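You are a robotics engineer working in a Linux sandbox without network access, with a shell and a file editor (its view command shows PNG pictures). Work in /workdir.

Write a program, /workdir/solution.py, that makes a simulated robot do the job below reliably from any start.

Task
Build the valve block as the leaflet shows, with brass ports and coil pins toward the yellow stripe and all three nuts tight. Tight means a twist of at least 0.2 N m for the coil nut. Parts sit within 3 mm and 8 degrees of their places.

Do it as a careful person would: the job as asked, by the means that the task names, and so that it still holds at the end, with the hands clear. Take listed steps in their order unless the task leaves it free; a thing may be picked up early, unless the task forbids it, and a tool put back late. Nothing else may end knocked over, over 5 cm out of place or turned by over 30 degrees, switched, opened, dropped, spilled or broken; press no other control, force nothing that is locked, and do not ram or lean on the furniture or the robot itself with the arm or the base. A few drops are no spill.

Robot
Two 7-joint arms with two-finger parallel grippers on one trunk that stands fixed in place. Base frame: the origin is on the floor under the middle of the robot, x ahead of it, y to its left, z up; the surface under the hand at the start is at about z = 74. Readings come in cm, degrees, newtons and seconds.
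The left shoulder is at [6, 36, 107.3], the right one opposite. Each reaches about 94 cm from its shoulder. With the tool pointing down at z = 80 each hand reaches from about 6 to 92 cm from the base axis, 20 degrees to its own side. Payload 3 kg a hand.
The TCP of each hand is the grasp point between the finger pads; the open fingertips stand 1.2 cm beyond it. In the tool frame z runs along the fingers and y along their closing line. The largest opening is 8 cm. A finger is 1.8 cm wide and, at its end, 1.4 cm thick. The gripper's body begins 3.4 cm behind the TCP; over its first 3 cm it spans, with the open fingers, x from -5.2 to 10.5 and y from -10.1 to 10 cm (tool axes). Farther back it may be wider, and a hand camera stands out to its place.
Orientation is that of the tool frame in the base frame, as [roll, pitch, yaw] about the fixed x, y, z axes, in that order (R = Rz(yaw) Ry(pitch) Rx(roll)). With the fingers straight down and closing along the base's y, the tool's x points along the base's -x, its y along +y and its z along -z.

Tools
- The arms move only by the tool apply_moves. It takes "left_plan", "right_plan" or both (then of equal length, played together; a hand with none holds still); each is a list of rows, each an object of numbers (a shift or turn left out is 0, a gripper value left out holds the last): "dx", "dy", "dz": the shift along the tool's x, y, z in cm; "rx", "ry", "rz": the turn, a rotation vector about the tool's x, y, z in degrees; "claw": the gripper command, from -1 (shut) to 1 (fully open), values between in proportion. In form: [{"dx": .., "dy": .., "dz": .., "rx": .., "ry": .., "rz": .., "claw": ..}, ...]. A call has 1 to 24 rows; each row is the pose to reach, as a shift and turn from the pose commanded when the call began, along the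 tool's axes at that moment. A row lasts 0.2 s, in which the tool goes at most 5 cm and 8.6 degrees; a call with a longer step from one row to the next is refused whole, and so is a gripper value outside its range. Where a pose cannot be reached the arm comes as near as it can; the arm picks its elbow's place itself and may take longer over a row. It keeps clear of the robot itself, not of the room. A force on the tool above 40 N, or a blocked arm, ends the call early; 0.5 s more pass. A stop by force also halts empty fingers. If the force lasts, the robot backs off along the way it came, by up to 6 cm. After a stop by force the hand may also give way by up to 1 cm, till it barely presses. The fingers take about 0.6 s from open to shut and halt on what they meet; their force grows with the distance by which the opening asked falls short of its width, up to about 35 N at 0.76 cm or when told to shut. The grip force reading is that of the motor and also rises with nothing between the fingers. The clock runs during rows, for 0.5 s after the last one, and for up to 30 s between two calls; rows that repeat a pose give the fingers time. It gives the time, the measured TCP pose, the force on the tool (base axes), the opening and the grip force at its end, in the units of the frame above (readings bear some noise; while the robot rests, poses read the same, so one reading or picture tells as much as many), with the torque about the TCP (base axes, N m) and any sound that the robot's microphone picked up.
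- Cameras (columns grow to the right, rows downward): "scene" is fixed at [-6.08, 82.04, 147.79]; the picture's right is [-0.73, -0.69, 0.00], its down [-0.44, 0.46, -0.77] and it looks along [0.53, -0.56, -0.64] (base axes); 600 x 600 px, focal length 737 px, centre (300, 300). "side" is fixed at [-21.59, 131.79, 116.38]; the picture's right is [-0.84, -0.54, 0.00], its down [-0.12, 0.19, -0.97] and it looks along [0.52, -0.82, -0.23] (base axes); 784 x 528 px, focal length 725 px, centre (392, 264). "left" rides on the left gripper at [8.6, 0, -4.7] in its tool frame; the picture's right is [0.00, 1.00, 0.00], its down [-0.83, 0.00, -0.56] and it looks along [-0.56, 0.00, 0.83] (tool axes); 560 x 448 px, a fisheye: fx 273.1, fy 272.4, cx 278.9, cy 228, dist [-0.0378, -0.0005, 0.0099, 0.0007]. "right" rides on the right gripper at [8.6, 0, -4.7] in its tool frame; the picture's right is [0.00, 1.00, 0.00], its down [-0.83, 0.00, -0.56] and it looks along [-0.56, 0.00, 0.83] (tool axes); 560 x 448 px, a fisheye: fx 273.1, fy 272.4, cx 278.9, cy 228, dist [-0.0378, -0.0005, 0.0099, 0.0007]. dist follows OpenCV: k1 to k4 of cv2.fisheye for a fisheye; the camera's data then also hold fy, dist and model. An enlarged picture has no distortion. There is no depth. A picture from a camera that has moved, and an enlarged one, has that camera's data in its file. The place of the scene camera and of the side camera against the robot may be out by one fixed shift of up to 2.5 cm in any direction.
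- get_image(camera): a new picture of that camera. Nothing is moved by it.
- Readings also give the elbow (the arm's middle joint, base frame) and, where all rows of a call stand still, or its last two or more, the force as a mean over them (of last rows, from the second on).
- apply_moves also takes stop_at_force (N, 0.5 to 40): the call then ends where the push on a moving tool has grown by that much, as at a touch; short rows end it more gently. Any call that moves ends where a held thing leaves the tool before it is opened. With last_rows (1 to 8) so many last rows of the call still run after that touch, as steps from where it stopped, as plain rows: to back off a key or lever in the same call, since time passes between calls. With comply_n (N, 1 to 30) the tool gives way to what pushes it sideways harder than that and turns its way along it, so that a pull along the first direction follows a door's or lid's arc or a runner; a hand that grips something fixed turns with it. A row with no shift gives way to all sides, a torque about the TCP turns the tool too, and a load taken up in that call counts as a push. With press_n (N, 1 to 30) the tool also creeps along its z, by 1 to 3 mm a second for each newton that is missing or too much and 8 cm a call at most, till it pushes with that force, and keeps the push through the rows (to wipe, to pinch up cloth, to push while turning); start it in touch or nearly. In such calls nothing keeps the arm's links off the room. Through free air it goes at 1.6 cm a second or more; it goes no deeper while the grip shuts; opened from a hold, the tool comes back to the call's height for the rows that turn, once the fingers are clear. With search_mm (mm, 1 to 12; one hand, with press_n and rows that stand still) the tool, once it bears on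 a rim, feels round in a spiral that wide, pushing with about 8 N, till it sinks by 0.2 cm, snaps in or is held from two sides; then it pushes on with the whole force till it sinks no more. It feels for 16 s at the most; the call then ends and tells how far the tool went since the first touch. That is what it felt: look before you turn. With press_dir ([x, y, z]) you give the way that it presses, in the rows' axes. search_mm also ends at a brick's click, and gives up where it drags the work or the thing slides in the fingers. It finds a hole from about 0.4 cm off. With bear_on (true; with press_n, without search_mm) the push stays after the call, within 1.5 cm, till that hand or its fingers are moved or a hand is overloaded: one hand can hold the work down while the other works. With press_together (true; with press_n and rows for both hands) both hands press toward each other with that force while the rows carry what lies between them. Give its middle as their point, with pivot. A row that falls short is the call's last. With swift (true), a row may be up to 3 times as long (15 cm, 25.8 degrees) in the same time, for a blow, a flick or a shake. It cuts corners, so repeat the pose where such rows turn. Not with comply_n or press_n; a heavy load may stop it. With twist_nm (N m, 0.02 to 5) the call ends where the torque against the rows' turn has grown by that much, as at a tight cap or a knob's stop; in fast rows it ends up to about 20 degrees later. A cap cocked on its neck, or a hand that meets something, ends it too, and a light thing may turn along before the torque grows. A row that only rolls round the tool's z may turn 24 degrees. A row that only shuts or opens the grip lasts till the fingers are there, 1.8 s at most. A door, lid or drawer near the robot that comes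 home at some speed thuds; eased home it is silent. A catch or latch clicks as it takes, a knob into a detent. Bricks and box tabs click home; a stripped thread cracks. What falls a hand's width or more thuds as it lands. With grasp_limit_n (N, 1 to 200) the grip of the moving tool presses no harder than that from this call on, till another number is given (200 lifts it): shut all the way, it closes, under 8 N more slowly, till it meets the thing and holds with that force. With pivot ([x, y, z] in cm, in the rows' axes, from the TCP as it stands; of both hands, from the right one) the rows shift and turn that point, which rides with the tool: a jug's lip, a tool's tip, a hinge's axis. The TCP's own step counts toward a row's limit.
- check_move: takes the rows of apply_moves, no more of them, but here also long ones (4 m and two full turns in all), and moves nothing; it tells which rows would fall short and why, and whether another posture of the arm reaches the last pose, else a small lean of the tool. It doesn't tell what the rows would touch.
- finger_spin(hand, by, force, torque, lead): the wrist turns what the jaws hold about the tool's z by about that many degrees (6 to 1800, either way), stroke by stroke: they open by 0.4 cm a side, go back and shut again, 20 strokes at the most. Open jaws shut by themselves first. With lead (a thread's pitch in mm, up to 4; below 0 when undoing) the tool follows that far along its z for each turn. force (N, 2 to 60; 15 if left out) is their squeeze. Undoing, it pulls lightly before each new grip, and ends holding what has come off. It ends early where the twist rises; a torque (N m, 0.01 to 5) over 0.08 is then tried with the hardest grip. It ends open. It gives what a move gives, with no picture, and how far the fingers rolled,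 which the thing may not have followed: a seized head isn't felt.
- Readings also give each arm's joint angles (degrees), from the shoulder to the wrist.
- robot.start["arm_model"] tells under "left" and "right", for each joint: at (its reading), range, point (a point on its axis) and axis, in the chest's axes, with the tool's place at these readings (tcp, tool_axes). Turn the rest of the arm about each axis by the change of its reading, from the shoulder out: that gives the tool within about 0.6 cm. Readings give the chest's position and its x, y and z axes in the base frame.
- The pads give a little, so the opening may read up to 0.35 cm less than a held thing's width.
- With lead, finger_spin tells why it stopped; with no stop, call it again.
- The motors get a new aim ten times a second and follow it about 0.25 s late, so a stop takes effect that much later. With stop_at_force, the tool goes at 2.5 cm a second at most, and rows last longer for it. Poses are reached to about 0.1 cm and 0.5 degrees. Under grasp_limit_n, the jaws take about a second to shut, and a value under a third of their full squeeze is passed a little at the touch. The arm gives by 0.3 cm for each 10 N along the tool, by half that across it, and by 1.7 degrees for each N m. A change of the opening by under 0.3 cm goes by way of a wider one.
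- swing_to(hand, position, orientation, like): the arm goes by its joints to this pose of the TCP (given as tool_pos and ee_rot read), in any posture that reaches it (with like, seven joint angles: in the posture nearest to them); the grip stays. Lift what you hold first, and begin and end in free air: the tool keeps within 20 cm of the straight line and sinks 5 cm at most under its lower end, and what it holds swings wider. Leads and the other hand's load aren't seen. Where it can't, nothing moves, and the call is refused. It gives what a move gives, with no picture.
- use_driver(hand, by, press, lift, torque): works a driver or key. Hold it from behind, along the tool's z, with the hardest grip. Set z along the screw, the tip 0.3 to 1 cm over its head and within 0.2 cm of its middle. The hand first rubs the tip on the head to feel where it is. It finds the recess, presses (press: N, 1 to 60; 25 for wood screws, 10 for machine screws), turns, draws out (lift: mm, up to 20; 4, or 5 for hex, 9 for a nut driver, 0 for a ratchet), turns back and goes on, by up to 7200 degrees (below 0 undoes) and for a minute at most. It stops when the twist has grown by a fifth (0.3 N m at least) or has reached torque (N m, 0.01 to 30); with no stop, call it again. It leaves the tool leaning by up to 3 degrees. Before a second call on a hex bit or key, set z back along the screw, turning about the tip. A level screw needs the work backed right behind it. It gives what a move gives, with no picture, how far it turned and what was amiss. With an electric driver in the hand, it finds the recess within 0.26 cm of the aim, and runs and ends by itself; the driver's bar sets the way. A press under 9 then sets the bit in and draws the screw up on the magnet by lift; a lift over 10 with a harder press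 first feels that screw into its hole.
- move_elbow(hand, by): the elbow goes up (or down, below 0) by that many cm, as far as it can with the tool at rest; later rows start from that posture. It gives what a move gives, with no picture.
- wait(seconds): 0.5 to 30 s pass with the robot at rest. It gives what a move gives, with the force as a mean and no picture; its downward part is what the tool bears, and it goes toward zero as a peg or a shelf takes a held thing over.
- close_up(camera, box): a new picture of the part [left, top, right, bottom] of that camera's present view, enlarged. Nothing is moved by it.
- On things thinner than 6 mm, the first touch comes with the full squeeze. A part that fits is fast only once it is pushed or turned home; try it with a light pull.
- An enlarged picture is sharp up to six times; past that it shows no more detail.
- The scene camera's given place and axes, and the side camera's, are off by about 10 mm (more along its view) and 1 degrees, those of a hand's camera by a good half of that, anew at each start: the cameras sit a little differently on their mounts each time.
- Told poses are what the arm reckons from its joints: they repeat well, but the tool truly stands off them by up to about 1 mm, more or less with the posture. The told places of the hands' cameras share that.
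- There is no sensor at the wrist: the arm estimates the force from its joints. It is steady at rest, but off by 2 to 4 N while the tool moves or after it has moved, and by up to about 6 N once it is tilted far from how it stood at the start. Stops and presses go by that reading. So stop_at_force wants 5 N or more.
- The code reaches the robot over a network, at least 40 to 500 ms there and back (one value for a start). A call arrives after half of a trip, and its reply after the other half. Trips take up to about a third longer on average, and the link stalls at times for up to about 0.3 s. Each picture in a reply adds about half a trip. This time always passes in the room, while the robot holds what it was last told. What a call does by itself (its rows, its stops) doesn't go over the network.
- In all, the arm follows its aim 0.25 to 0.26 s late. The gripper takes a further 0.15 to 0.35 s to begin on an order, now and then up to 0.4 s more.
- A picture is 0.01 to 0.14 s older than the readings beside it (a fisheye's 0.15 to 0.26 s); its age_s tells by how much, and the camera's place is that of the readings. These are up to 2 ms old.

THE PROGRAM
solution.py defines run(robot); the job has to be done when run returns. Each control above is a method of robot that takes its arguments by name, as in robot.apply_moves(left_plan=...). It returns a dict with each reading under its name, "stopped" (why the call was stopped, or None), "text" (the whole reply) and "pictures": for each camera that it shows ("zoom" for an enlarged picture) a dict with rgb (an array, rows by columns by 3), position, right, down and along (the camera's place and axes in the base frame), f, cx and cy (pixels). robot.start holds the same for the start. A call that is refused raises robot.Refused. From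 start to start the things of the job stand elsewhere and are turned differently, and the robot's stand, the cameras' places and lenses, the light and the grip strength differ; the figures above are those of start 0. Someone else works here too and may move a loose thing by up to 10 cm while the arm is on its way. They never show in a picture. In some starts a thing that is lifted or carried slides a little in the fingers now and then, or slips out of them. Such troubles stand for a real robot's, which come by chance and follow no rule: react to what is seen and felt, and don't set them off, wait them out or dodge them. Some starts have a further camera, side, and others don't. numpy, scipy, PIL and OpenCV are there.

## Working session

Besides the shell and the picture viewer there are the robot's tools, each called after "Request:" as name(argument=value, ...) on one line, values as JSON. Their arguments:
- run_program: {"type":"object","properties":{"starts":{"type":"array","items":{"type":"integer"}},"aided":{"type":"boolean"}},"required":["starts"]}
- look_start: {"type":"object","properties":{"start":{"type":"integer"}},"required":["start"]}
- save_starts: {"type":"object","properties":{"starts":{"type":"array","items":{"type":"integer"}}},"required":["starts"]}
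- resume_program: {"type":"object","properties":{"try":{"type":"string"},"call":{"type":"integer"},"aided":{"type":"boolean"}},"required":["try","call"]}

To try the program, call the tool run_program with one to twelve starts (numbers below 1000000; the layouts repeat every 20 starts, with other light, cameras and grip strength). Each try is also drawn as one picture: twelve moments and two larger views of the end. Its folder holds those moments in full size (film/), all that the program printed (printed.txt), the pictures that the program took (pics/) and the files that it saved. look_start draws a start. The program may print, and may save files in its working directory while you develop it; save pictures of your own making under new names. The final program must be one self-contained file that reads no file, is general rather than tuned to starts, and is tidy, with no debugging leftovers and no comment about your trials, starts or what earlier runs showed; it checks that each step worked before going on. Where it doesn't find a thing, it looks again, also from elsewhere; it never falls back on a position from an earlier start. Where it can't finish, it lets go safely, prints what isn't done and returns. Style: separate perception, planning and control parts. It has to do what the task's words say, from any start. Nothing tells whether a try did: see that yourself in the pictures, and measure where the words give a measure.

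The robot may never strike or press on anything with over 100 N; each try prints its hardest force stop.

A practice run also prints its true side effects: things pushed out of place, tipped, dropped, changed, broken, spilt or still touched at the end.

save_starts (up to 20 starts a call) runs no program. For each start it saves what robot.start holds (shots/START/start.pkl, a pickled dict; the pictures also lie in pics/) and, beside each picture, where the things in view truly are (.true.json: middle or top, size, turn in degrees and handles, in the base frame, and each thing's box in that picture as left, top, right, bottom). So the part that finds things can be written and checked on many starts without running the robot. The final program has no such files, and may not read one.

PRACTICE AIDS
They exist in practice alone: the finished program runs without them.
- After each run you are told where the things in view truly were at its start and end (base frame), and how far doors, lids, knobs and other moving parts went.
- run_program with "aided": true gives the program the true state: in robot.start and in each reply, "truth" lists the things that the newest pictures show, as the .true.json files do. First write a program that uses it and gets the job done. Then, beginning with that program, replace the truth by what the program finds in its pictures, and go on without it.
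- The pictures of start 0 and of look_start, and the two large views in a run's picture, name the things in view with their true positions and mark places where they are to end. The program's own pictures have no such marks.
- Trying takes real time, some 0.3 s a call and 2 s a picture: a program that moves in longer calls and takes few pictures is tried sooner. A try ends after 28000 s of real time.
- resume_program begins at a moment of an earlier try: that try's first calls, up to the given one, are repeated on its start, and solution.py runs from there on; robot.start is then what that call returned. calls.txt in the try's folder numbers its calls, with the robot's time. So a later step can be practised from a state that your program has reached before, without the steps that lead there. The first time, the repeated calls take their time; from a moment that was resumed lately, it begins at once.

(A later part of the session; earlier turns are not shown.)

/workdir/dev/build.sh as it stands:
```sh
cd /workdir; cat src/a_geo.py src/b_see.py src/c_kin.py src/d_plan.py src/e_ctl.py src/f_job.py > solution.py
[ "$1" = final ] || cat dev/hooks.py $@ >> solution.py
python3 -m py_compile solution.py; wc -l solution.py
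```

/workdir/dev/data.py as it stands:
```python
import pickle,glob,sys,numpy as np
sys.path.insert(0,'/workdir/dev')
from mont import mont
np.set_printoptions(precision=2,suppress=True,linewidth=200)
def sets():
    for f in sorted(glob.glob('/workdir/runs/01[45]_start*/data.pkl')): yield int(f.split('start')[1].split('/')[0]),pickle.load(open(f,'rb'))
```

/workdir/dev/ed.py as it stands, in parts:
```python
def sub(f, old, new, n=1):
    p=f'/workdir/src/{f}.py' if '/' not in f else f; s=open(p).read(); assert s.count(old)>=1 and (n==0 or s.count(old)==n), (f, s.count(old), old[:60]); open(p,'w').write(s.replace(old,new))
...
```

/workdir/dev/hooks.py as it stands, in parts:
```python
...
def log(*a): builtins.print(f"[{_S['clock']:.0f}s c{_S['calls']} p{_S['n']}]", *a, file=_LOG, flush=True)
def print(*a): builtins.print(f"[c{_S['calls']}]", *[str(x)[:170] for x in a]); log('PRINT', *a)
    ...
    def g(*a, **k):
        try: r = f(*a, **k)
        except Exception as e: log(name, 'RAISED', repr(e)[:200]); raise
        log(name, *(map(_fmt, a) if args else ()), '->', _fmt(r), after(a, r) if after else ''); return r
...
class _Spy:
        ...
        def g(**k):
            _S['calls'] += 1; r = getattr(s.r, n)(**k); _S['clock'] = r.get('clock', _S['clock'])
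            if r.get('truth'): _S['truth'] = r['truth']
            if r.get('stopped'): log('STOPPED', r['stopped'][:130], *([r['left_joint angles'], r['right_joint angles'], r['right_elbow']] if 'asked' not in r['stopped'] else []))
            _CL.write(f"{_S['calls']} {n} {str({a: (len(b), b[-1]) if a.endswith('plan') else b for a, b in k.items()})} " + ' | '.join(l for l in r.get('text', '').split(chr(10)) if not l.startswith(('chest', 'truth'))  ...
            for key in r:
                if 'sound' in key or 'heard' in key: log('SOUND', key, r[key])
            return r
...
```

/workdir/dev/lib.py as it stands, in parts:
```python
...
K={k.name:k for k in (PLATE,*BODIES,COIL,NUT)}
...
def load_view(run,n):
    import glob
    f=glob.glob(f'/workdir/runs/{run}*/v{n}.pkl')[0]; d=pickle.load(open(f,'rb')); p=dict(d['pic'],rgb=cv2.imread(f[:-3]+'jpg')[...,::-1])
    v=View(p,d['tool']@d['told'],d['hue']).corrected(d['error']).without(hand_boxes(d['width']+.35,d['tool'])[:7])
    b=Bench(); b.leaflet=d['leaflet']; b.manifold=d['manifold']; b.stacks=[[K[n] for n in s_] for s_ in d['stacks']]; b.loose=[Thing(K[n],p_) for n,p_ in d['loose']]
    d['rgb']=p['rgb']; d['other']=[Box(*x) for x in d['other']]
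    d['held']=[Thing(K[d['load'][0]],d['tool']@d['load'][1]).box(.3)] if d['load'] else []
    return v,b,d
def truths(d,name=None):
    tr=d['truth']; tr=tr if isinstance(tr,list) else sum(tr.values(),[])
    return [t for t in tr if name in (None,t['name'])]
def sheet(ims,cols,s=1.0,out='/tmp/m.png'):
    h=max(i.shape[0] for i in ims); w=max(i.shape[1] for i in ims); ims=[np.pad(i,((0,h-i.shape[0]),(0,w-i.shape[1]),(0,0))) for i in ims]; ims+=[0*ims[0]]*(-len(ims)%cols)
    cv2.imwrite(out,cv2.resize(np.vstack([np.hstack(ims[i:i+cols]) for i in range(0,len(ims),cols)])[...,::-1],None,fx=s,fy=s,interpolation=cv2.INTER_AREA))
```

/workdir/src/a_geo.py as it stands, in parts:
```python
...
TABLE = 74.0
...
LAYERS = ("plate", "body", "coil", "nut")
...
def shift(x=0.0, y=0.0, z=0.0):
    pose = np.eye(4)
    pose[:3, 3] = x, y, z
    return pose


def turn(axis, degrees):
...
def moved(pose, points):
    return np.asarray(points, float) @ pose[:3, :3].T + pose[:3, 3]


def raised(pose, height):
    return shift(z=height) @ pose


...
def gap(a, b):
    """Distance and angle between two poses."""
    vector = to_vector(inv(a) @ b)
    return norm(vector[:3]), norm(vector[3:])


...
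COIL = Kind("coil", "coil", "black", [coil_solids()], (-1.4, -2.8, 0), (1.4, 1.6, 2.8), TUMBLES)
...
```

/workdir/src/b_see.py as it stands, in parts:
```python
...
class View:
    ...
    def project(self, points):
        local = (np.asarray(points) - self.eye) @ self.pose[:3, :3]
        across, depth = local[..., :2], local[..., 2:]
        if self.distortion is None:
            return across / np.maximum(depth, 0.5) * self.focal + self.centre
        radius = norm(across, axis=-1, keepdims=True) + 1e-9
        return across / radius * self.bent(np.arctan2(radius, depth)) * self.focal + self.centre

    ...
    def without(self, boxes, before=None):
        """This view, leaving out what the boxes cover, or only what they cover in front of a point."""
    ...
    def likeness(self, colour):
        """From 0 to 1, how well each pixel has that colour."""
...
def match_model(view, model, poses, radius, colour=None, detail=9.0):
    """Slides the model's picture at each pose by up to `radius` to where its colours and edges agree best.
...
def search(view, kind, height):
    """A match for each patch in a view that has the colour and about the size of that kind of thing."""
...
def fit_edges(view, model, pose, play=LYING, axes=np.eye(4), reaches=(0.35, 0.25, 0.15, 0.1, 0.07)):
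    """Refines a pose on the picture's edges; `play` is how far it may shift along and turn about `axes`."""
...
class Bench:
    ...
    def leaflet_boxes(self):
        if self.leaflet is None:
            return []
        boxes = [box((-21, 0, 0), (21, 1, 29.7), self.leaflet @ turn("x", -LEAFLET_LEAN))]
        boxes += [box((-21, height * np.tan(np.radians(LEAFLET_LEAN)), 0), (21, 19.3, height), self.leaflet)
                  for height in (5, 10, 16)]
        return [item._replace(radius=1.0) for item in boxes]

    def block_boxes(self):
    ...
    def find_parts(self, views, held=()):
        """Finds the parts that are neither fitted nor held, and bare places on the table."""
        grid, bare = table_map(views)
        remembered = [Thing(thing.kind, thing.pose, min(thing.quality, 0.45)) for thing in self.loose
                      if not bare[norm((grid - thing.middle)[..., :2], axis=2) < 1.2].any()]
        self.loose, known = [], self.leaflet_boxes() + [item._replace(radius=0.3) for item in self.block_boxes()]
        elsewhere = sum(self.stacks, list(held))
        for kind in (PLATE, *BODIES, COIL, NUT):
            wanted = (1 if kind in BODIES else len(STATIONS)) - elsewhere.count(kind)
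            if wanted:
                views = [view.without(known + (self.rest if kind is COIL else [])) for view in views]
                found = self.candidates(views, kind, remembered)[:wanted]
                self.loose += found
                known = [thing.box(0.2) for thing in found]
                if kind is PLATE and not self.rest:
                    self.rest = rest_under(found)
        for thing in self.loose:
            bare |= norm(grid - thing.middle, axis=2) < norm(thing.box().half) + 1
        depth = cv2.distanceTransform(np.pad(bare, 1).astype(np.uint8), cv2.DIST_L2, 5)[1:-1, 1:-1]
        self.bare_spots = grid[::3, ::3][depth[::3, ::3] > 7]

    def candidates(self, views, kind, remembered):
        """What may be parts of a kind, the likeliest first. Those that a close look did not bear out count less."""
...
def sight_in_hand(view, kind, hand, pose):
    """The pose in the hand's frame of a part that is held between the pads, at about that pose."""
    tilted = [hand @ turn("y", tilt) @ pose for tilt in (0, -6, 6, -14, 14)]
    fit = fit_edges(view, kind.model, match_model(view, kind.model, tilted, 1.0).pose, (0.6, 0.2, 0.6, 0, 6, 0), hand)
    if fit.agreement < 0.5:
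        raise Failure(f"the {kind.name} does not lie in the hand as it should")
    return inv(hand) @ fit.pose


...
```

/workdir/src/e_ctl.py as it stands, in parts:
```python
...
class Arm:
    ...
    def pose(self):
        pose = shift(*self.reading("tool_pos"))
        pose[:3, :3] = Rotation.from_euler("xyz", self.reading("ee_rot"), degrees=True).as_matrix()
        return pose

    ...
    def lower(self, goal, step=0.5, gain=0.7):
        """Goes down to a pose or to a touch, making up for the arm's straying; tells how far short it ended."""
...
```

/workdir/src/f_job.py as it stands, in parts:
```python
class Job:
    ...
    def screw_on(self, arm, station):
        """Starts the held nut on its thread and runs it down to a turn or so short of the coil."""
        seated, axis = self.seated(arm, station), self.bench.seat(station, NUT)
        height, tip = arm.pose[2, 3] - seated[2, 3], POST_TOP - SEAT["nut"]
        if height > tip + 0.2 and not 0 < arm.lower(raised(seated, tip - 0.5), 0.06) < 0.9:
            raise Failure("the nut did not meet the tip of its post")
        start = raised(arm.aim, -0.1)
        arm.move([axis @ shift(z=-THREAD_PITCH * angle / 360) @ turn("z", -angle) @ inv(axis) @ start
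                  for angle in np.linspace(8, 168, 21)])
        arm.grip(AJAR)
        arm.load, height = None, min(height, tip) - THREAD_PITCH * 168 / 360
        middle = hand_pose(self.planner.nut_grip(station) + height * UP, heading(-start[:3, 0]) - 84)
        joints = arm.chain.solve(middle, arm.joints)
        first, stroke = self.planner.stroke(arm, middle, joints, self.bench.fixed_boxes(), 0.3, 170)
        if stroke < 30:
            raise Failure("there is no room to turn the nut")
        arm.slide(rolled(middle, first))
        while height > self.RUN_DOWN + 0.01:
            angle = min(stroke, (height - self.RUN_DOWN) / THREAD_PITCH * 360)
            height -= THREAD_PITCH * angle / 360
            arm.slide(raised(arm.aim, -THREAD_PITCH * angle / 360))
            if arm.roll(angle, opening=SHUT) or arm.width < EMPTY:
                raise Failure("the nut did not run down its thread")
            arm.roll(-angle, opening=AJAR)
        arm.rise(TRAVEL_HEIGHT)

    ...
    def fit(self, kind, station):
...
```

View /tmp/m.png

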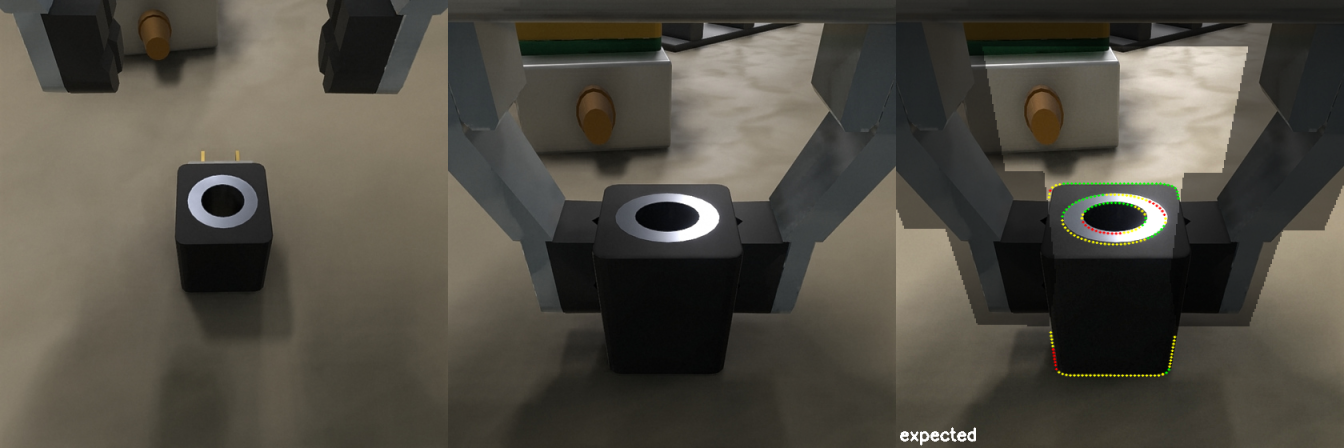

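```bash
cd /workdir/dev; cat t_first.py; cat slides.py; sed -n 297,400p ../src/b_see.py
```

```text
from lib import *
import re
R={}
for f in sorted(sum([glob.glob(f'/workdir/runs/{r}*/log.txt') for r in sys.argv[1:]],[])):
    first=False
    for l in open(f):
        if '] take ' in l: first=True
        if 'sight_in_hand ->' in l and first:
            first=False; n=int(re.search(r' p(\d+)\]',l)[1]); d=pickle.load(open(f[:-7]+f'v{n}.pkl','rb')); p=to_pose(np.array(l.split('-> [')[1].strip('] \n').split(),float))
            R.setdefault(d['load'][0][-4:],[]).append(gap(p,d['load'][1]))
for k,v in R.items(): print(k,len(v),*np.sort(v,0)[-6:].T)
from lib import *
import re,glob
for f in sorted(glob.glob(f'/workdir/runs/{sys.argv[1]}*/log.txt')):
    prev=None; out=[]; lows=[]; ag=[]; last=''; part=[]
    for l in open(f):
        if '] take ' in l: prev=None; k=l.split('take')[1].split('@')[0].split()[-1]
        if 'sight_in_hand ->' in l:
            p=to_pose(np.array(l.split('-> [')[1].strip('] \n').split(),float)); ag.append(float(re.search(r'agree (\S+)',last)[1]))
            if prev is not None:
                d=(p-prev)[:3,3]; a=to_vector(p@inv(prev))[4]
                if norm(d)>.14 or abs(a)>1.5: out.append(f'{k}{d.round(2)}{a:.1f}')
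            prev=p
        m=re.search(r'lower .* -> (\S+) at',l)
        if m and float(m[1])!=0: lows.append(m[1])
        last=l
    print(f.split('/')[-2],*out,'| stops',*lows,'| min agree',min(ag,default=0))


def read_leaflet(views, pose):
    """The bodies of the leaflet's finished block, station by station."""
    cells = moved(pose @ turn("x", -LEAFLET_LEAN), [ring(cell, 1.2, 1) for cell in LEAFLET_BODIES])
    hues = [sample(view.tones, view.project(cells)).mean(1)[:, :2] for view in views
            if not sample(view.hidden, view.project(cells), 1).any()]
    if not hues:
        raise Failure("the leaflet's picture is hidden")
    fits = np.mean(hues, 0) @ np.transpose([EDGE_SIGNS[kind.colour][:2] for kind in BODIES])
    ranked = sorted((fits[range(3), order].sum(), order) for order in itertools.permutations(range(3)))
    if ranked[-1][0] < ranked[-2][0] + 0.15:
        raise Failure("the leaflet's colours are unclear")
    return [BODIES[index] for index in ranked[-1][1]]


class Edges:
    """Points on a model's outlines, each paired with the edge next to it in the picture."""

    def __init__(self, view, model, pose, reach):
        self.view = view
        covered, rows = view.hidden.copy(), [np.zeros((0, 11))]
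        for shape, pixels, points in reversed(list(outlines(view, model, pose))):
            if shape.weight and len(pixels) > 2:
                rows.append(self.visible_samples(shape, pixels, points, covered))
            if isinstance(shape, Solid):
                fill(covered, pixels, 1)
                cv2.polylines(covered, [np.round(pixels).astype(np.int32)], True, 1, 3)
        points, pixels, normals, signs, weights = np.split(np.concatenate(rows), [3, 5, 7, 10], axis=1)
        if len(points) < 12:
            raise Failure("the thing is out of sight")
        self.cm_per_pixel = (moved(pose, points) - view.eye) @ view.pose[:3, 2] / view.focal[0]
        offsets, strength = self.find(pixels, normals, signs, max(3, int(reach / np.median(self.cm_per_pixel))))
        self.points, self.normals, self.targets = points, normals, pixels + offsets[:, None] * normals
        self.expected = weights.ravel()
        self.weights = self.expected * ramp(strength, 0.04, 0.12)

    @staticmethod
    def visible_samples(shape, pixels, points, covered):
        steps = np.roll(pixels, -1, 0) - pixels
        lengths = norm(steps, axis=1) + 1e-9
        ends = np.cumsum(lengths)
        along = np.linspace(0, ends[-1], max(8, int(ends[-1] / 5)), endpoint=False)
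        side = np.searchsorted(ends, along, side="right")
        share = (1 - (ends[side] - along) / lengths[side])[:, None]
        at = pixels[side] + share * steps[side]
        sign = EDGE_SIGNS.get(shape.colour if isinstance(shape, Solid) else None, (0, 0, 0))
        rows = np.c_[points[side] + share * (np.roll(points, -1, 0) - points)[side], at,
                     steps[side][:, ::-1] * (1, -1) / lengths[side, None], np.tile([*sign, shape.weight], (len(at), 1))]
        inside = (at > 8).all(1) & (at < np.array(covered.shape[::-1]) - 9).all(1)
        return rows[inside & (sample(covered, at) == 0)]

    def find(self, pixels, normals, signs, reach):
        """Offset and strength of the best edge along each outward normal."""
        offsets = np.arange(-reach - 2, reach + 3)
        lines = pixels[:, None] + offsets[:, None] * normals[:, None]
        tangents = normals[:, None, ::-1] * (1, -1)
        profile = np.mean([sample(self.view.tones, lines + step * tangents) for step in (-2, 0, 2)], 0)
        change = profile[:, :-2] - profile[:, 2:]
        strength = np.where(signs.any(1)[:, None], np.einsum("ijk,ik->ij", change, signs), norm(change, axis=2))
        before, here, after = strength[:, :-2], strength[:, 1:-1], strength[:, 2:]
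        peaks = np.where((here >= before) & (here > after), np.maximum(here, 0), 0)
        best = np.arange(len(peaks)), (peaks * np.exp(-(offsets[2:-2] / reach) ** 2)).argmax(1)
        between = 0.5 * (after - before)[best] / np.maximum((2 * here - before - after)[best], 1e-6)
        return offsets[2:-2][best[1]] + np.clip(between, -0.5, 0.5), peaks[best]

    def errors(self, pose):
        misses = self.view.project(moved(pose, self.points)) - self.targets
        return np.einsum("ij,ij->i", misses, self.normals) * self.cm_per_pixel

    def residuals(self, pose, tolerance):
        """Weighted errors in which far misses count for little."""
        errors = self.errors(pose) / tolerance
        return np.sign(errors) * np.sqrt(self.weights * np.log1p(errors ** 2))

    def agreement(self, pose):
        """The share of the outlines that has an edge right on it."""
        close = abs(self.errors(pose)) < np.maximum(0.05, 1.2 * self.cm_per_pixel)
        return self.weights[close].sum() / self.expected.sum()


Fit = namedtuple("Fit", "agreement pose")
LYING = (1.0, 1.0, 0.04, 0, 0, 20.0)


def fit_edges(view, model, pose, play=LYING, axes=np.eye(4), reaches=(0.35, 0.25, 0.15, 0.1, 0.07)):
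    """Refines a pose on the picture's edges; `play` is how far it may shift along and turn about `axes`."""
    play = np.array(play, float)
    pivot = axes.copy()
    pivot[:3, 3] = moved(pose, middle_of(model))
    local, values = inv(pivot) @ pose, np.zeros((play > 0).sum())

    def posed(values):
        vector = np.zeros(6)
        vector[play > 0] = values
        return pivot @ to_pose(vector * play) @ local

    for reach in reaches:
        edges = Edges(view, model, posed(values), reach)
        values = least_squares(lambda v: np.r_[edges.residuals(posed(v), reach / 3), 4 * v], values,
                               xtol=1e-4, ftol=1e-4).x
    return Fit(edges.agreement(posed(values)), posed(values))
```

```bash
cd /workdir/dev; cat > t_inhand.py <<'E'
from lib import *
import re
PL=(0.6, 0.2, 0.6, 0, 6, 0)
rows=[]
for f in sorted(sum([glob.glob(f'/workdir/runs/{r}*/log.txt') for r in sys.argv[1:]],[])):
    run=f.split('/')[-2]; first=False
    for l in open(f):
        if '] take ' in l: first=True
        if 'sight_in_hand' in l:
            n=int(re.search(r' p(\d+)\]',l)[1]); v,b,d=load_view(run,n); kind=K[d['load'][0]]; hand=d['tool']; pose=d['load'][1]
            tilted=[hand@turn('y',t)@pose for t in (0,-6,6,-14,14)]
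            starts=[hand@pose, match_model(v,kind.model,tilted[:1],1.0).pose, match_model(v,kind.model,tilted,1.0).pose]
            fits=[fit_edges(v,kind.model,s,PL,hand) for s in starts]
            ds=[gap(inv(hand)@x.pose@shift(*kind.middle),pose@shift(*kind.middle)) for x in fits]
            rows.append((kind.layer,[x.agreement for x in fits]))
            if max(gap(fits[2].pose,x.pose)[0] for x in fits)>.12 or fits[2].agreement<.65:
                print(run,n,kind.name,'first' if first else 'second',*[f'| {x.agreement:.2f} {g[0]:.2f} {g[1]:.1f}' for x,g in zip(fits,ds)],flush=True)
            first=False
for k in LAYERS: a=np.array([r[1] for r in rows if r[0]==k]); print(k,len(a),np.sort(a[:,2])[:5],np.sort(a.max(1))[:5])
E
(python3 t_inhand.py 026 > /tmp/a.txt &  python3 t_inhand.py 027 020 > /tmp/b.txt; wait); cat /tmp/a.txt /tmp/b.txt
```

```text
026_start61 93 nut first | 0.92 0.08 1.7 | 0.90 0.10 1.8 | 0.92 0.15 2.2
026_start61 95 nut second | 0.88 0.10 0.0 | 0.95 0.07 0.3 | 0.91 0.17 0.5
026_start69 105 nut first | 0.59 0.51 7.7 | 0.59 0.51 7.7 | 0.60 0.52 8.0
026_start69 107 nut second | 0.60 0.68 4.6 | 0.60 0.68 4.6 | 0.58 0.57 8.5
026_start71 75 nut second | 0.95 0.17 1.0 | 0.95 0.17 1.0 | 0.97 0.06 1.5
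026_start72 99 nut first | 0.95 0.20 0.5 | 0.95 0.20 0.5 | 0.98 0.02 1.4
plate 62 [0.92 0.92 0.93 0.94 0.95] [0.92 0.92 0.93 0.94 0.95]
body 66 [0.81 0.83 0.85 0.86 0.86] [0.82 0.83 0.85 0.86 0.86]
coil 60 [0.86 0.87 0.88 0.88 0.88] [0.86 0.87 0.88 0.88 0.88]
nut 59 [0.58 0.6  0.88 0.89 0.91] [0.6  0.6  0.89 0.92 0.92]
020_start42 29 seal plate second | 0.41 0.45 0.2 | 0.97 0.37 7.1 | 0.97 0.38 7.0
027_start74 44 blue body second | 0.44 0.01 1.5 | 0.87 0.37 2.1 | 0.87 0.37 2.1
plate 71 [0.83 0.88 0.92 0.94 0.95] [0.83 0.89 0.92 0.94 0.95]
body 69 [0.71 0.76 0.83 0.85 0.85] [0.71 0.76 0.83 0.85 0.85]
coil 68 [0.83 0.83 0.86 0.87 0.87] [0.83 0.83 0.87 0.87 0.87]
nut 72 [0.86 0.87 0.92 0.92 0.93] [0.86 0.87 0.92 0.92 0.93]
```

```bash
cd /workdir/dev; cat > e1.py <<'E'
from ed import *
sub('b_see','''    fit = fit_edges(view, kind.model, match_model(view, kind.model, tilted, 1.0).pose, (0.6, 0.2, 0.6, 0, 6, 0), hand)
''','''    fit = max((fit_edges(view, kind.model, start, (0.6, 0.2, 0.6, 0, 6, 0), hand)
               for start in (match_model(view, kind.model, tilted, 1.0).pose, tilted[0])), key=lambda fit: fit.agreement)
''')
sub('f_job','not 0 < arm.lower(raised(seated, tip - 0.5), 0.06) < 0.9:','not 0 < arm.lower(raised(seated, tip - 0.8), 0.06) < 1.2:')
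E
cat ed.py; python3 e1.py; cat > t_a.py <<'E'
from lib import *
ims=[]
for n in list(range(68,74))+list(range(75,81)):
    v,b,d=load_view('027_start74',n); v=v.without(d['other']).without(b.leaflet_boxes()+[i._replace(radius=.3) for i in b.block_boxes()])
    p=v.project(np.array([76.1,7.6,75.4])).astype(int)
    ms=[(round(m.quality,2),m.pose[:2,3].round(1)) for m in search(v,COIL,TABLE)]
    print(n,d['side'],p,ms)
    if (p>45).all() and p[0]<515 and p[1]<403:
        im=d['rgb'].copy(); im[v.hidden>0]//=2; w=np.s_[p[1]-45:p[1]+45,p[0]-45:p[0]+45]
        ims.append(np.vstack([im[w][::-1,::-1],np.dstack([(255*v.likeness('black')).astype('u1')]*3)[w][::-1,::-1]]))
sheet(ims,6,2.4)
E
python3 t_a.py
```

```text
def sub(f, old, new, n=1):
    p=f'/workdir/src/{f}.py' if '/' not in f else f; s=open(p).read(); assert s.count(old)>=1 and (n==0 or s.count(old)==n), (f, s.count(old), old[:60]); open(p,'w').write(s.replace(old,new))
def between(f, a, b, new):
    p=f'/workdir/src/{f}.py' if '/' not in f else f; s=open(p).read(); assert s.count(a)==1,(s.count(a),a); i=s.index(a); j=s.index(b,i+1) if b else len(s); open(p,'w').write(s[:i]+new+s[j:])
68 left [244 362] [(np.float64(0.35), array([39.3, 32.1])), (np.float64(0.34), array([39.3, 32.2])), (np.float64(0.32), array([40.7, 36.1])), (np.float64(0.31), array([42.6, 41.8])), (np.float64(0.34), array([43.3, 43.9]))]
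69 left [189 299] [(np.float64(0.22), array([76.1,  8.1]))]
70 left [147 373] [(np.float64(0.05), array([67.7, 47.2])), (np.float64(0.17), array([76.3,  8. ]))]
71 right [362 336] [(np.float64(0.41), array([41.6, 37.4])), (np.float64(0.05), array([68.8, -6. ])), (np.float64(0.26), array([76.1,  8.1]))]
72 right [415 248] [(np.float64(0.27), array([76.2,  8. ]))]
73 right [447 307] [(np.float64(0.49), array([39.7, 31.4])), (np.float64(0.3), array([75.9,  8.2])), (np.float64(0.06), array([ 70.6, -29.4]))]
75 left [216 334] [(np.float64(0.36), array([39.7, 31.9])), (np.float64(0.36), array([39.7, 32. ])), (np.float64(0.3), array([41.8, 38.2])), (np.float64(0.32), array([43.6, 43.6])), (np.float64(0.29), array([76. ,  8.1]))]
76 left [150 263] [(np.float64(0.31), array([40.8, 36.5])), (np.float64(0.4), array([43.4, 44.3])), (np.float64(0.22), array([76.2,  8.3]))]
77 left [103 327] [(np.float64(0.27), array([75.9,  7.9])), (np.float64(0.06), array([73.2, 52.4]))]
78 right [343 331] [(np.float64(0.45), array([39.9, 31.5])), (np.float64(0.33), array([41.8, 37.2])), (np.float64(0.04), array([74.3, -3.2])), (np.float64(0.27), array([76.2,  8. ]))]
79 right [399 255] [(np.float64(0.36), array([40.1, 31. ])), (np.float64(0.29), array([75.8,  8.1]))]
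80 right [430 322] [(np.float64(0.42), array([39.9, 31.4])), (np.float64(0.28), array([41.5, 35.3])), (np.float64(0.29), array([43.2, 40.8])), (np.float64(0.24), array([75.9,  7.7])), (np.float64(0.05), array([ 77.8, -24.3]))]
```

View /tmp/m.png

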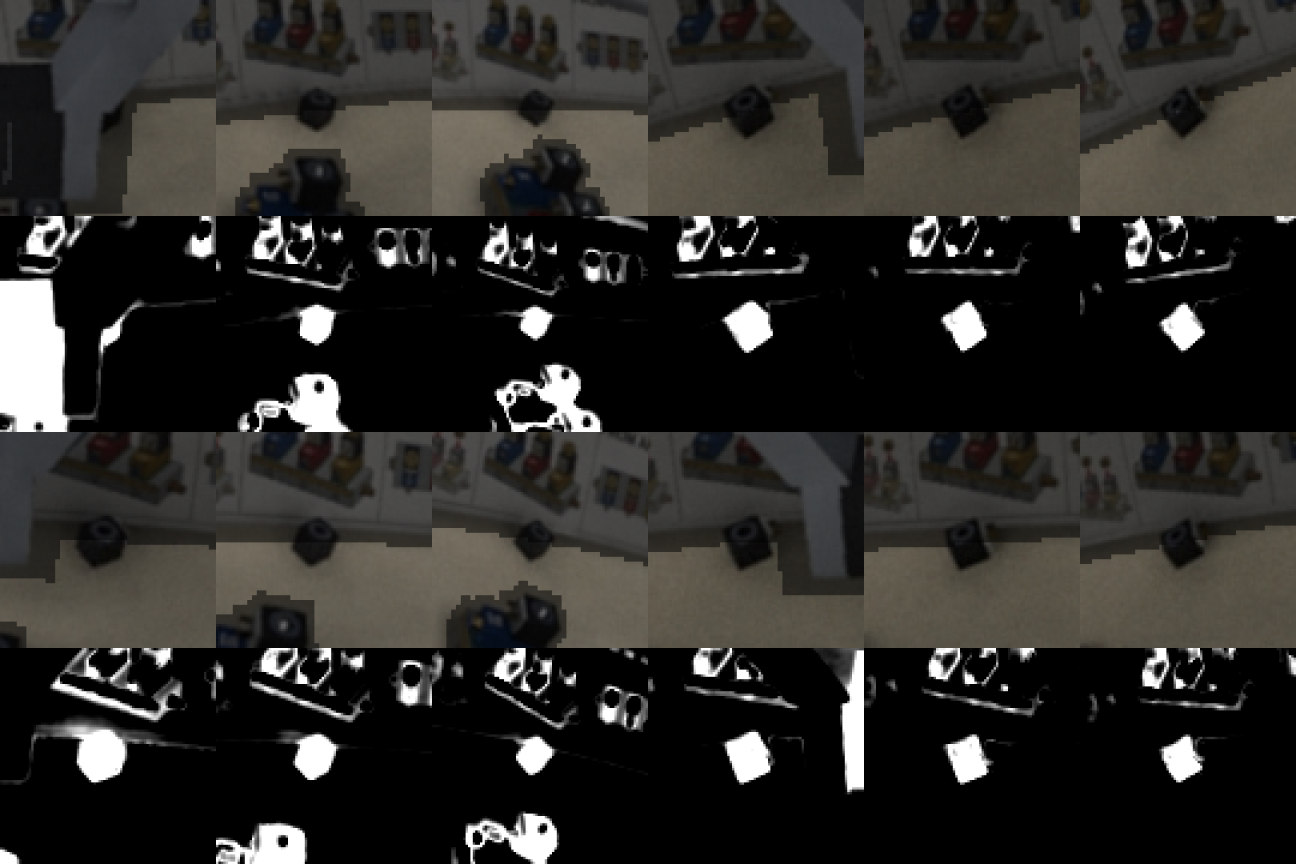

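```bash
cd /workdir/dev; grep -n 'NUT = \|LEAFLET_LEAN =\|COIL = ' -A3 ../src/a_geo.py; cat t_wide.py
```

```text
32:LEAFLET_LEAN = 28.0
33-LEAFLET_BODIES = ((-6.6, 0, 7.4), (-2.9, 0, 6.7), (0.8, 0, 5.8))
34-UP, FRONT = np.array([0.0, 0.0, 1.0]), np.array([0.0, -1.0, 0.0])
35-
--
247:COIL = Kind("coil", "coil", "black", [coil_solids()], (-1.4, -2.8, 0), (1.4, 1.6, 2.8), TUMBLES)
248:NUT = Kind("nut", "nut", "yellow", [nut_solids()], (-1.3, -1.3, 0), (1.3, 1.3, 1.5), TUMBLES[:2])
249-MANIFOLD = Kind("manifold", None, "grey", block_model([[], [], []]), (-9.4, -3.2, 0), (10.4, 3.2, POST_TOP))
250-
251-Box = namedtuple("Box", "pose half radius", defaults=(0.0,))
import os; os.environ['OPENBLAS_NUM_THREADS']='1'
from lib import *
import re
cv2.setNumThreads(1)
N={'plate':'seal plate','body':'valve body','coil':'solenoid coil','nut':'coil nut'}
items=[(f.split('/')[-2],int(re.search(r' p(\d+)\]',l)[1])) for f in sorted(glob.glob('/workdir/runs/02[046]*/log.txt')) for l in open(f) if '] find_parts' in l]
for run,n in items[int(sys.argv[1])::2]:
    if n<17 and run[:3]!='024' or n<6: continue
    V=[load_view(run,i) for i in range(n-5,n+1)]; b=V[-1][1]
    T={tuple(t['centre']):t for _,_,d in V for t in truths(d) if t['name'] in N.values() and t['tilt']>8 and t['centre'][2]>70}
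    if not T: continue
    known=b.leaflet_boxes()+[i._replace(radius=.3) for i in b.block_boxes()]; views=[v.without(d['other']+known) for v,_,d in V]
    for c,t in T.items():
        out=[]
        for kind in [k for k in K.values() if N[k.layer]==t['name']]:
            F=b.candidates(views,kind,[]); 
            if any(norm(f.middle-c)<2.5 for f in F) or kind.layer!='body': out+=[f"{f.quality:.2f}"+(f'*{norm((f.middle-c)[:2]):.1f}' if norm(f.middle-c)<2.5 else '' if any(norm(f.middle-u['centre'])<2 for _,_,d in V for u in truths(d) if 'centre' in u) else 'F') for f in F[:6]]
        print(run,n,t['name'],t['tilt'],*out,flush=True)
```

```bash
cd /workdir/dev; cat > e1.py <<'E'
from ed import *
sub('b_see','''        self.loose, known = [], self.leaflet_boxes() + [item._replace(radius=0.3) for item in self.block_boxes()]
''','''        printed = [item._replace(pose=raised(item.pose, 3.5)) for item in self.leaflet_boxes()]
        self.loose, known = [], printed + [item._replace(radius=0.3) for item in self.block_boxes()]
''')
E
python3 e1.py; cat > t_sv.py <<'E'
import os; os.environ['OPENBLAS_NUM_THREADS']='1'
from lib import *
import re
cv2.setNumThreads(1)
items=[(f.split('/')[-2],int(re.search(r' p(\d+)\]',l)[1])) for f in sorted(glob.glob('/workdir/runs/02[067]*/log.txt')) for l in open(f) if '] find_fixtures' in l]
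for run,n in items[int(sys.argv[1])::2]:
    V=[load_view(run,i) for i in range(n-5,n+1)]; b=load_view(run,n+1)[1]
    T=[t for _,_,d in V for t in truths(d) if 'centre' in t and t['name']!='leaflet']
    known=[i._replace(pose=raised(i.pose,3.5)) for i in b.leaflet_boxes()]+[i._replace(radius=.3) for i in b.block_boxes()]; views=[v.without(d['other']+known) for v,_,d in V]
    out=[]
    for kind in K.values():
        for f in b.candidates(views,kind,[]):
            q=moved(inv(b.leaflet),f.middle)
            if q[1]>-6 and abs(q[0])<30: out.append(f"{kind.name} {f.quality:.2f} {q[:2].round(0)}"+('' if any(norm(f.middle-u['centre'])<2.5 for u in T) else ' FALSE'))
    if out: print(run,n,*out,flush=True)
print(len(items))
E
time (python3 t_sv.py 0 > /tmp/a.txt &  python3 t_sv.py 1 > /tmp/b.txt; wait); cat /tmp/a.txt /tmp/b.txt
```

```text
Still running in the background as job /tmp/bash_jobs.1000/488d40d55497 (pid 8545).Traceback (most recent call last):
  File "/workdir/dev/t_sv.py", line 7, in <module>
    V=[load_view(run,i) for i in range(n-5,n+1)]; b=load_view(run,n+1)[1]
                                                    ~~~~~~~~~^^^^^^^^^
  File "/workdir/dev/lib.py", line 20, in load_view
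    f=glob.glob(f'/workdir/runs/{run}*/v{n}.pkl')[0]; d=pickle.load(open(f,'rb')); p=dict(d['pic'],rgb=cv2.imread(f[:-3]+'jpg')[...,::-1])
      ~~~~~~~~~~~~~~~~~~~~~~~~~~~~~~~~~~~~~~~~~~~^^^
IndexError: list index out of range
```

```bash
sleep 20; kill -- -$(cat /tmp/bash_jobs.1000/488d40d55497/pid); cat /tmp/a.txt /tmp/b.txt | cut -c1-200 | head -50
```

```text
020_start40 6 coil 0.59 [26. -3.]
020_start42 42 coil 0.67 [29.  7.] coil 0.63 [29. -3.]
026_start67 6 nut 0.69 [29.  2.]
020_start42 6 coil 0.61 [29. -2.] coil 0.58 [29.  6.]
020_start42 57 coil 0.60 [28. -3.] coil 0.56 [29.  7.]
```

```bash
cd /workdir/dev; sed -i "s/02\[067\]\*/027_start74/" t_sv.py; time (python3 t_sv.py 0 > /tmp/a.txt &  python3 t_sv.py 1 > /tmp/b.txt; wait); cat /tmp/a.txt /tmp/b.txt; cat ../src/a_geo.py
```

```text
027_start74 6 coil 0.59 [ 1. -6.]
027_start74 73 coil 0.54 [-4. -3.]
027_start74 87 coil 0.66 [-4. -3.]
6
027_start74 80 coil 0.60 [-5. -3.]
6
"""Builds the valve block of the leaflet: seal plates, bodies, coils, then tight nuts.

Lengths are in cm, angles in degrees, poses are 4 x 4 matrices in the base frame.
A part's own frame lies on its underside, on the axis of its bore; its ports or pins
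point along -y, as the manifold's yellow stripe does.
"""
import contextlib
import copy
import functools
import itertools
from collections import namedtuple

import cv2
import numpy as np
from numpy.linalg import inv, norm
from scipy.optimize import least_squares
from scipy.spatial.transform import Rotation

# ======================================================================================
# Geometry and the shapes of the things
# ======================================================================================

TABLE = 74.0
BLOCK_TOP = 2.8
POST_SHOULDER, POST_TOP = 8.0, 9.0
REST_FLOOR, REST_HEIGHT = 0.4, 1.4
STATIONS = (-5.5, 0.0, 5.5)
POST_Y = 1.0
LAYERS = ("plate", "body", "coil", "nut")
SEAT = {"plate": 2.8, "body": 3.2, "coil": 5.4, "nut": 8.2}
THREAD_PITCH = 0.15
LEAFLET_LEAN = 28.0
LEAFLET_BODIES = ((-6.6, 0, 7.4), (-2.9, 0, 6.7), (0.8, 0, 5.8))
UP, FRONT = np.array([0.0, 0.0, 1.0]), np.array([0.0, -1.0, 0.0])


class Failure(Exception):
    """A step did not work."""


def shift(x=0.0, y=0.0, z=0.0):
    pose = np.eye(4)
    pose[:3, 3] = x, y, z
    return pose


def turn(axis, degrees):
    i, j = {"x": (1, 2), "y": (2, 0), "z": (0, 1)}[axis]
    pose = np.eye(4)
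    pose[i, i] = pose[j, j] = np.cos(np.radians(degrees))
    pose[j, i] = np.sin(np.radians(degrees))
    pose[i, j] = -pose[j, i]
    return pose


def to_pose(vector):
    """The pose of a shift and a rotation vector."""
    pose = shift(*vector[:3])
    pose[:3, :3] = cv2.Rodrigues(np.radians(np.asarray(vector[3:], float)))[0]
    return pose


def to_vector(pose):
    return np.r_[pose[:3, 3], Rotation.from_matrix(pose[:3, :3]).as_rotvec(degrees=True)]


def moved(pose, points):
    return np.asarray(points, float) @ pose[:3, :3].T + pose[:3, 3]


def raised(pose, height):
    return shift(z=height) @ pose


def level(pose, height=TABLE):
    return raised(pose, height - pose[2, 3])


def rolled(pose, degrees):
    """The pose turned clockwise, as seen from above, about the upright through it."""
    return shift(*pose[:3, 3]) @ turn("z", -degrees) @ shift(*-pose[:3, 3]) @ pose


def upright(pose, middle=np.zeros(3)):
    """The pose stood level on the table, with that point of it still over the same spot."""
    return level(shift(*moved(pose, middle)) @ turn("z", heading(pose[:3, 0])) @ shift(*-middle))


def wrapped(degrees):
    return (degrees + 180.0) % 360.0 - 180.0


def heading(vector):
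    return np.degrees(np.arctan2(vector[1], vector[0]))


def gap(a, b):
    """Distance and angle between two poses."""
    vector = to_vector(inv(a) @ b)
    return norm(vector[:3]), norm(vector[3:])


def near(a, b, distance, angle):
    return bool(np.all(np.array(gap(a, b)) <= (distance, angle)))


def hand_pose(position, yaw, pitch=0.0):
    """Fingers down; at yaw 0 the camera is on the robot's side, and pitch lifts it."""
    return shift(*position) @ turn("z", yaw) @ turn("y", 180.0 + pitch)


def station_pose(station, height):
    return shift(STATIONS[station], POST_Y, height)


def corners(low, high):
    return np.array(list(itertools.product(*zip(low, high))), float)


def slab(low, high, corner=0.0, fillet=0.0):
    """Surface points of a box with rounded upright edges and rounded level edges."""
    low, high = np.array(low, float), np.array(high, float)
    if not corner:
        return corners(low, high)
    middle, inner = (low + high) / 2, (high - low) / 2 - (corner, corner, fillet)
    around, up = np.meshgrid(np.linspace(0, np.pi / 2, 5), np.linspace(0, np.pi / 2, 4 if fillet else 1))
    radius = corner - fillet + fillet * np.cos(up)
    octant = np.stack([radius * np.cos(around), radius * np.sin(around), fillet * np.sin(up)], -1)
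    return np.concatenate([middle + sign * (inner + octant.reshape(-1, 3))
                           for sign in corners((-1, -1, -1), (1, 1, 1))])


def ring(centre, diameter, axis=2):
    angle = np.linspace(0, 2 * np.pi, 32, endpoint=False)
    circle = np.c_[np.cos(angle), np.sin(angle), 0 * angle] * diameter / 2
    return np.roll(circle, axis + 1, axis=1) + centre


Solid = namedtuple("Solid", "points colour weight marks", defaults=(1.0, ()))
Mark = namedtuple("Mark", "points colour weight normal", defaults=(1.0, UP))


def plate_solids():
    holes = [((0, 0), 1.3), ((0, -2.9), 0.7), ((-0.65, -1.6), 0.42), ((0.65, -1.6), 0.42)]
    return [Solid(slab((-1.4, -4, 0), (1.4, 2, 0.4), 0.35), "green",
                  marks=[Mark(ring((*at, 0.4), size), "hole") for at, size in holes])]


def body_solids(colour):
    marks = [Mark(ring((0, 0, 2.2), 1.3), None, 2.0),
             Mark(corners((-0.55, -3.55, 2.2), (0.55, -2.45, 2.2)), "white", 0.5),
             Mark(ring((0, 0, 0), 1.3), None, 2.0, -UP), Mark(ring((0, -2.9, 0), 0.7), None, 2.0, -UP)]
    return [Solid(slab((-1.4, -4, 0), (1.4, 2, 2.2), 0.25), colour, marks=marks),
            Solid(corners((-1.2, 1.75, 2.2), (1.2, 1.95, 2.4)), colour, 0.0),
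            Solid(np.r_[ring((0, -4, 1.1), 1.2, 1), ring((0, -4.65, 1.1), 1.0, 1)], "yellow", 0.0),
            Solid(np.r_[ring((0, -4.65, 1.1), 0.9, 1), ring((0, -4.8, 1.1), 0.9, 1)], "blue", 0.0)]


def coil_solids():
    marks = [Mark(ring((0, 0, 2.8), 2.1), "grey", 2.0), Mark(ring((0, 0, 2.8), 1.3), "black"),
             Mark(ring((0, 0, 0), 1.3), "black", normal=-UP)]
    return [Solid(slab((-1.4, -1.6, 0), (1.4, 1.6, 2.8), 0.35), "black", marks=marks),
            Solid(corners((-1.1, -1.9, 0.3), (1.1, -1.6, 2.5)), "white", 0.0),
            Solid(corners((-0.7, -2.8, 0.6), (0.7, -1.9, 1.9)), None, 0.0)]


def nut_solids():
    marks = [Mark(ring((0, 0, 1.5), 1.07), None, 2.0), Mark(ring((0, 0, 0.35), 2.4), "yellow", normal=-UP)]
    return [Solid(np.r_[ring((0, 0, 0.35), 2.55), ring((0, 0, 1.5), 2.52)], "yellow", marks=marks),
            Solid(np.r_[ring((0, 0, 0), 1.8), ring((0, 0, 0.35), 1.8)], "brass",
                  marks=[Mark(ring((0, 0, 0), 1.07), None, 2.0, -UP)])]


def block_solids():
    marks = [Mark(corners((-8.45, -3.15, BLOCK_TOP), (8.45, 3.15, BLOCK_TOP)), "grey", 0.0)]
    marks += [Mark(ring((x + side, -0.6, BLOCK_TOP), 0.48), "black", 3.0)
              for x in STATIONS for side in (-0.65, 0.65)]
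    marks.append(Mark(corners((-8.3, -3.2, 1.6), (8.3, -3.2, 2.3)), "yellow", 0.0, FRONT))
    return [Solid(slab((-8.5, -3.2, 0), (8.5, 3.2, BLOCK_TOP), 0.15, 0.15), "metal", marks=marks),
            Solid(np.r_[ring((8.5, 0, 1.4), 1.7, 0), ring((10.4, 0, 1.4), 1.1, 0)], "yellow", 0.0),
            Solid(np.r_[ring((-8.5, 0, 1.4), 1.6, 0), ring((-9.4, 0, 1.4), 1.2, 0)], None, 0.0)]


def post_solids(station, covered):
    """What shows of a station's post and dowel when they are covered up to that height."""
    x, solids = STATIONS[station], []
    if covered < 3.9:
        solids.append(Solid(np.r_[ring((x, -1.9, covered), 0.6), ring((x, -1.9, 3.9), 0.6)], None, 0.0))
    if covered < POST_TOP:
        top = ring((x, POST_Y, POST_TOP), 0.8)
        rings = [ring((x, POST_Y, z), size) for z, size in ((covered, 1.2), (POST_SHOULDER, 1.2))
                 if covered < POST_SHOULDER]
        rings += [ring((x, POST_Y, covered), 1.0), ring((x, POST_Y, POST_TOP - 0.1), 1.0), top]
        solids.append(Solid(np.concatenate(rings), None, 0.5, [Mark(top, None)]))
    return solids


def solids_at(pose, solids):
    return [solid._replace(points=moved(pose, solid.points),
                           marks=[mark._replace(points=moved(pose, mark.points),
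                                                normal=pose[:3, :3] @ mark.normal) for mark in solid.marks])
            for solid in solids]


class Kind:
    """A sort of thing, lying on one of its faces: its main colour, its shape and the box that holds it."""

    def __init__(self, name, layer, colour, model, low, high, tumbles=()):
        self.name, self.layer, self.colour, self.model = name, layer, colour, model
        self.low, self.high = np.array(low, float), np.array(high, float)
        self.middle = middle_of(model)
        self.upright, self.tumble = self, np.eye(4)
        self.faces = [self] + [self.tumbled(turn(*tumble)) for tumble in tumbles]

    def tumbled(self, rotation):
        """The same sort of thing on another face, with its frame under its middle."""
        pose = rotation @ shift(*-self.middle)
        pose = raised(pose, -moved(pose, self.model[0][0].points)[:, 2].min())
        bounds = moved(pose, corners(self.low, self.high))
        kind = Kind(self.name, self.layer, self.colour, [solids_at(pose, self.model[0])], bounds.min(0), bounds.max(0))
        kind.upright, kind.tumble = self, pose
        return kind

    @property
    def is_round(self):
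        return self.layer == "nut" and abs(self.tumble[2, 2]) > 0.5


def middle_of(model):
    return model[0][0].points.mean(0)


def block_model(stacks):
    """The manifold with the kinds of part that are stacked on its stations."""
    model = [block_solids()]
    for station, stack in enumerate(stacks):
        model += [solids_at(station_pose(station, SEAT[kind.layer]), kind.model[0]) for kind in stack]
        if len(stack) < len(LAYERS):
            model.append(post_solids(station, SEAT[LAYERS[len(stack)]]))
    return model


PLATE = Kind("seal plate", "plate", "green", [plate_solids()], (-1.4, -4, 0), (1.4, 2, 0.4))
TUMBLES = [("y", 180), ("y", 90), ("y", -90), ("x", -90)]
BODIES = [Kind(f"{colour} body", "body", colour, [body_solids(colour)], (-1.4, -4.8, 0), (1.4, 2, 2.4), TUMBLES[:3])
          for colour in ("blue", "red", "yellow")]
COIL = Kind("coil", "coil", "black", [coil_solids()], (-1.4, -2.8, 0), (1.4, 1.6, 2.8), TUMBLES)
NUT = Kind("nut", "nut", "yellow", [nut_solids()], (-1.3, -1.3, 0), (1.3, 1.3, 1.5), TUMBLES[:2])
MANIFOLD = Kind("manifold", None, "grey", block_model([[], [], []]), (-9.4, -3.2, 0), (10.4, 3.2, POST_TOP))

Box = namedtuple("Box", "pose half radius", defaults=(0.0,))


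def box(low, high, pose=np.eye(4)):
    low, high = np.array(low, float), np.array(high, float)
    return Box(pose @ shift(*(low + high) / 2), abs(high - low) / 2)


def hand_boxes(opening, pose=np.eye(4)):
    """The hand in its tool frame: fingers, body, side box, wrist, camera and its stalk."""
    pad = opening / 2
    camera = pose @ shift(8.6, 0, -4.7) @ turn("y", -34)
    fingers = [box((-0.9, side * inner, top), (0.9, side * outer, tip), pose) for side in (-1, 1)
               for inner, outer, top, tip in ((pad, pad + 1.45, -0.9, 1.2), (pad + 0.8, pad + 2.2, -1.9, -0.9),
                                              (pad + 0.8, pad + 3.0, -3.4, -1.9))]
    return fingers + [box((-2.1, -10.1, -6.5), (2.1, 10.1, -3.43), pose),
                      box((-3.1, -10.4, -17.5), (3.1, 10.4, -6.5), pose),
                      box((-5.2, -1.9, -10), (-2.1, 1.9, -4.53), pose),
                      box((-4.6, -4.6, -29), (4.6, 4.6, -10.5), pose),
                      box((-1.45, -1.45, -1.45), (1.45, 1.45, 1.45), camera),
                      box((-7.5, -0.7, -0.6), (-1.45, 0.7, 0.6), camera)]
real	0m53.145s
user	1m36.278s
sys	0m5.083s
```

```bash
cd /workdir/dev; cat > e1.py <<'E'
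from ed import *
sub('b_see','''    fit = max((fit_edges(view, kind.model, start, (0.6, 0.2, 0.6, 0, 6, 0), hand)
               for start in (match_model(view, kind.model, tilted, 1.0).pose, tilted[0])), key=lambda fit: fit.agreement)
''','''    starts = match_model(view, kind.model, tilted, 1.0).pose, hand @ pose
    fit = max((fit_edges(view, kind.model, start, HELD, hand) for start in starts), key=lambda fit: fit.agreement)
''')
sub('b_see','LYING = (1.0, 1.0, 0.04, 0, 0, 20.0)\n','LYING, HELD = (1.0, 1.0, 0.04, 0, 0, 20.0), (0.6, 0.2, 0.6, 0, 6.0, 0)\n')
E
python3 e1.py; cd ..; sh dev/build.sh final; awk 'length>120' solution.py; grep -n '#' solution.py | grep -v '# ==\|# --'; python3 -m pyflakes solution.py 2>&1 | head; cd dev; cat mock.sh; time sh mock.sh 'range(0,20,2)' | cut -c1-150
```

```text
2017 solution.py
20:# Geometry and the shapes of the things
275:# Perception
278:# How redness, blueness and lightness change on the way into a solid of that colour.
976:# Planning
1035:    # Within these angles the arm is neither twisted nor stretched.
1200:# Where the TCP goes on each part (along it, and above its underside), and how far it may be let fall.
1486:# Control
python3.13: No module named pyflakes
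cd /workdir/dev; (python3 mock.py "list($1)[0::2]" > /tmp/a.txt 2>&1 & python3 mock.py "list($1)[1::2]" > /tmp/b.txt 2>&1; wait); sort -n /tmp/a.txt /tmp/b.txt | cut -c1-${2:-260}
0 ok l80n l55c/ l55n 1347/24s
2 ok Rb Rc r55n/ l60c/ l55n 1404/18s
4 ok Rp Rn r80n l60c l70n 1390/21s LIMITl7@2
6 ok l55n l70c r55n 1312/16s
8 ok Rp l80c r75c l55n 1337/21s
10 ok Rn l55n r60c/ r55n 1406/22s
12 ok Rn r80n l55c/ l55n 1352/23s
14 ok Rc l55n r75c l55n 1393/14s
16 ok l80n l70c r70n 1288/18s LIMITl3@12
18 ok Rp Rc r55n r55c/ l60n 1429/18s
real	1m48.160s
user	3m15.367s
sys	0m0.251s
```

```bash
cd /workdir; sh dev/build.sh final; cp solution.py dev/final_v1.py; tail -12 solution.py; md5sum solution.py
```

```text
2017 solution.py
            elif station not in self.tight:
                print(f"Not done: the nut of station {station + 1} is not known to be tight.")


def run(robot):
    job = Job(robot)
    try:
        job.build()
    except job.troubles as trouble:
        print(f"Giving up: {trouble}.")
    finally:
        job.finish()
fb421126a0bd0123a0ce3415d2f47854  solution.py
```

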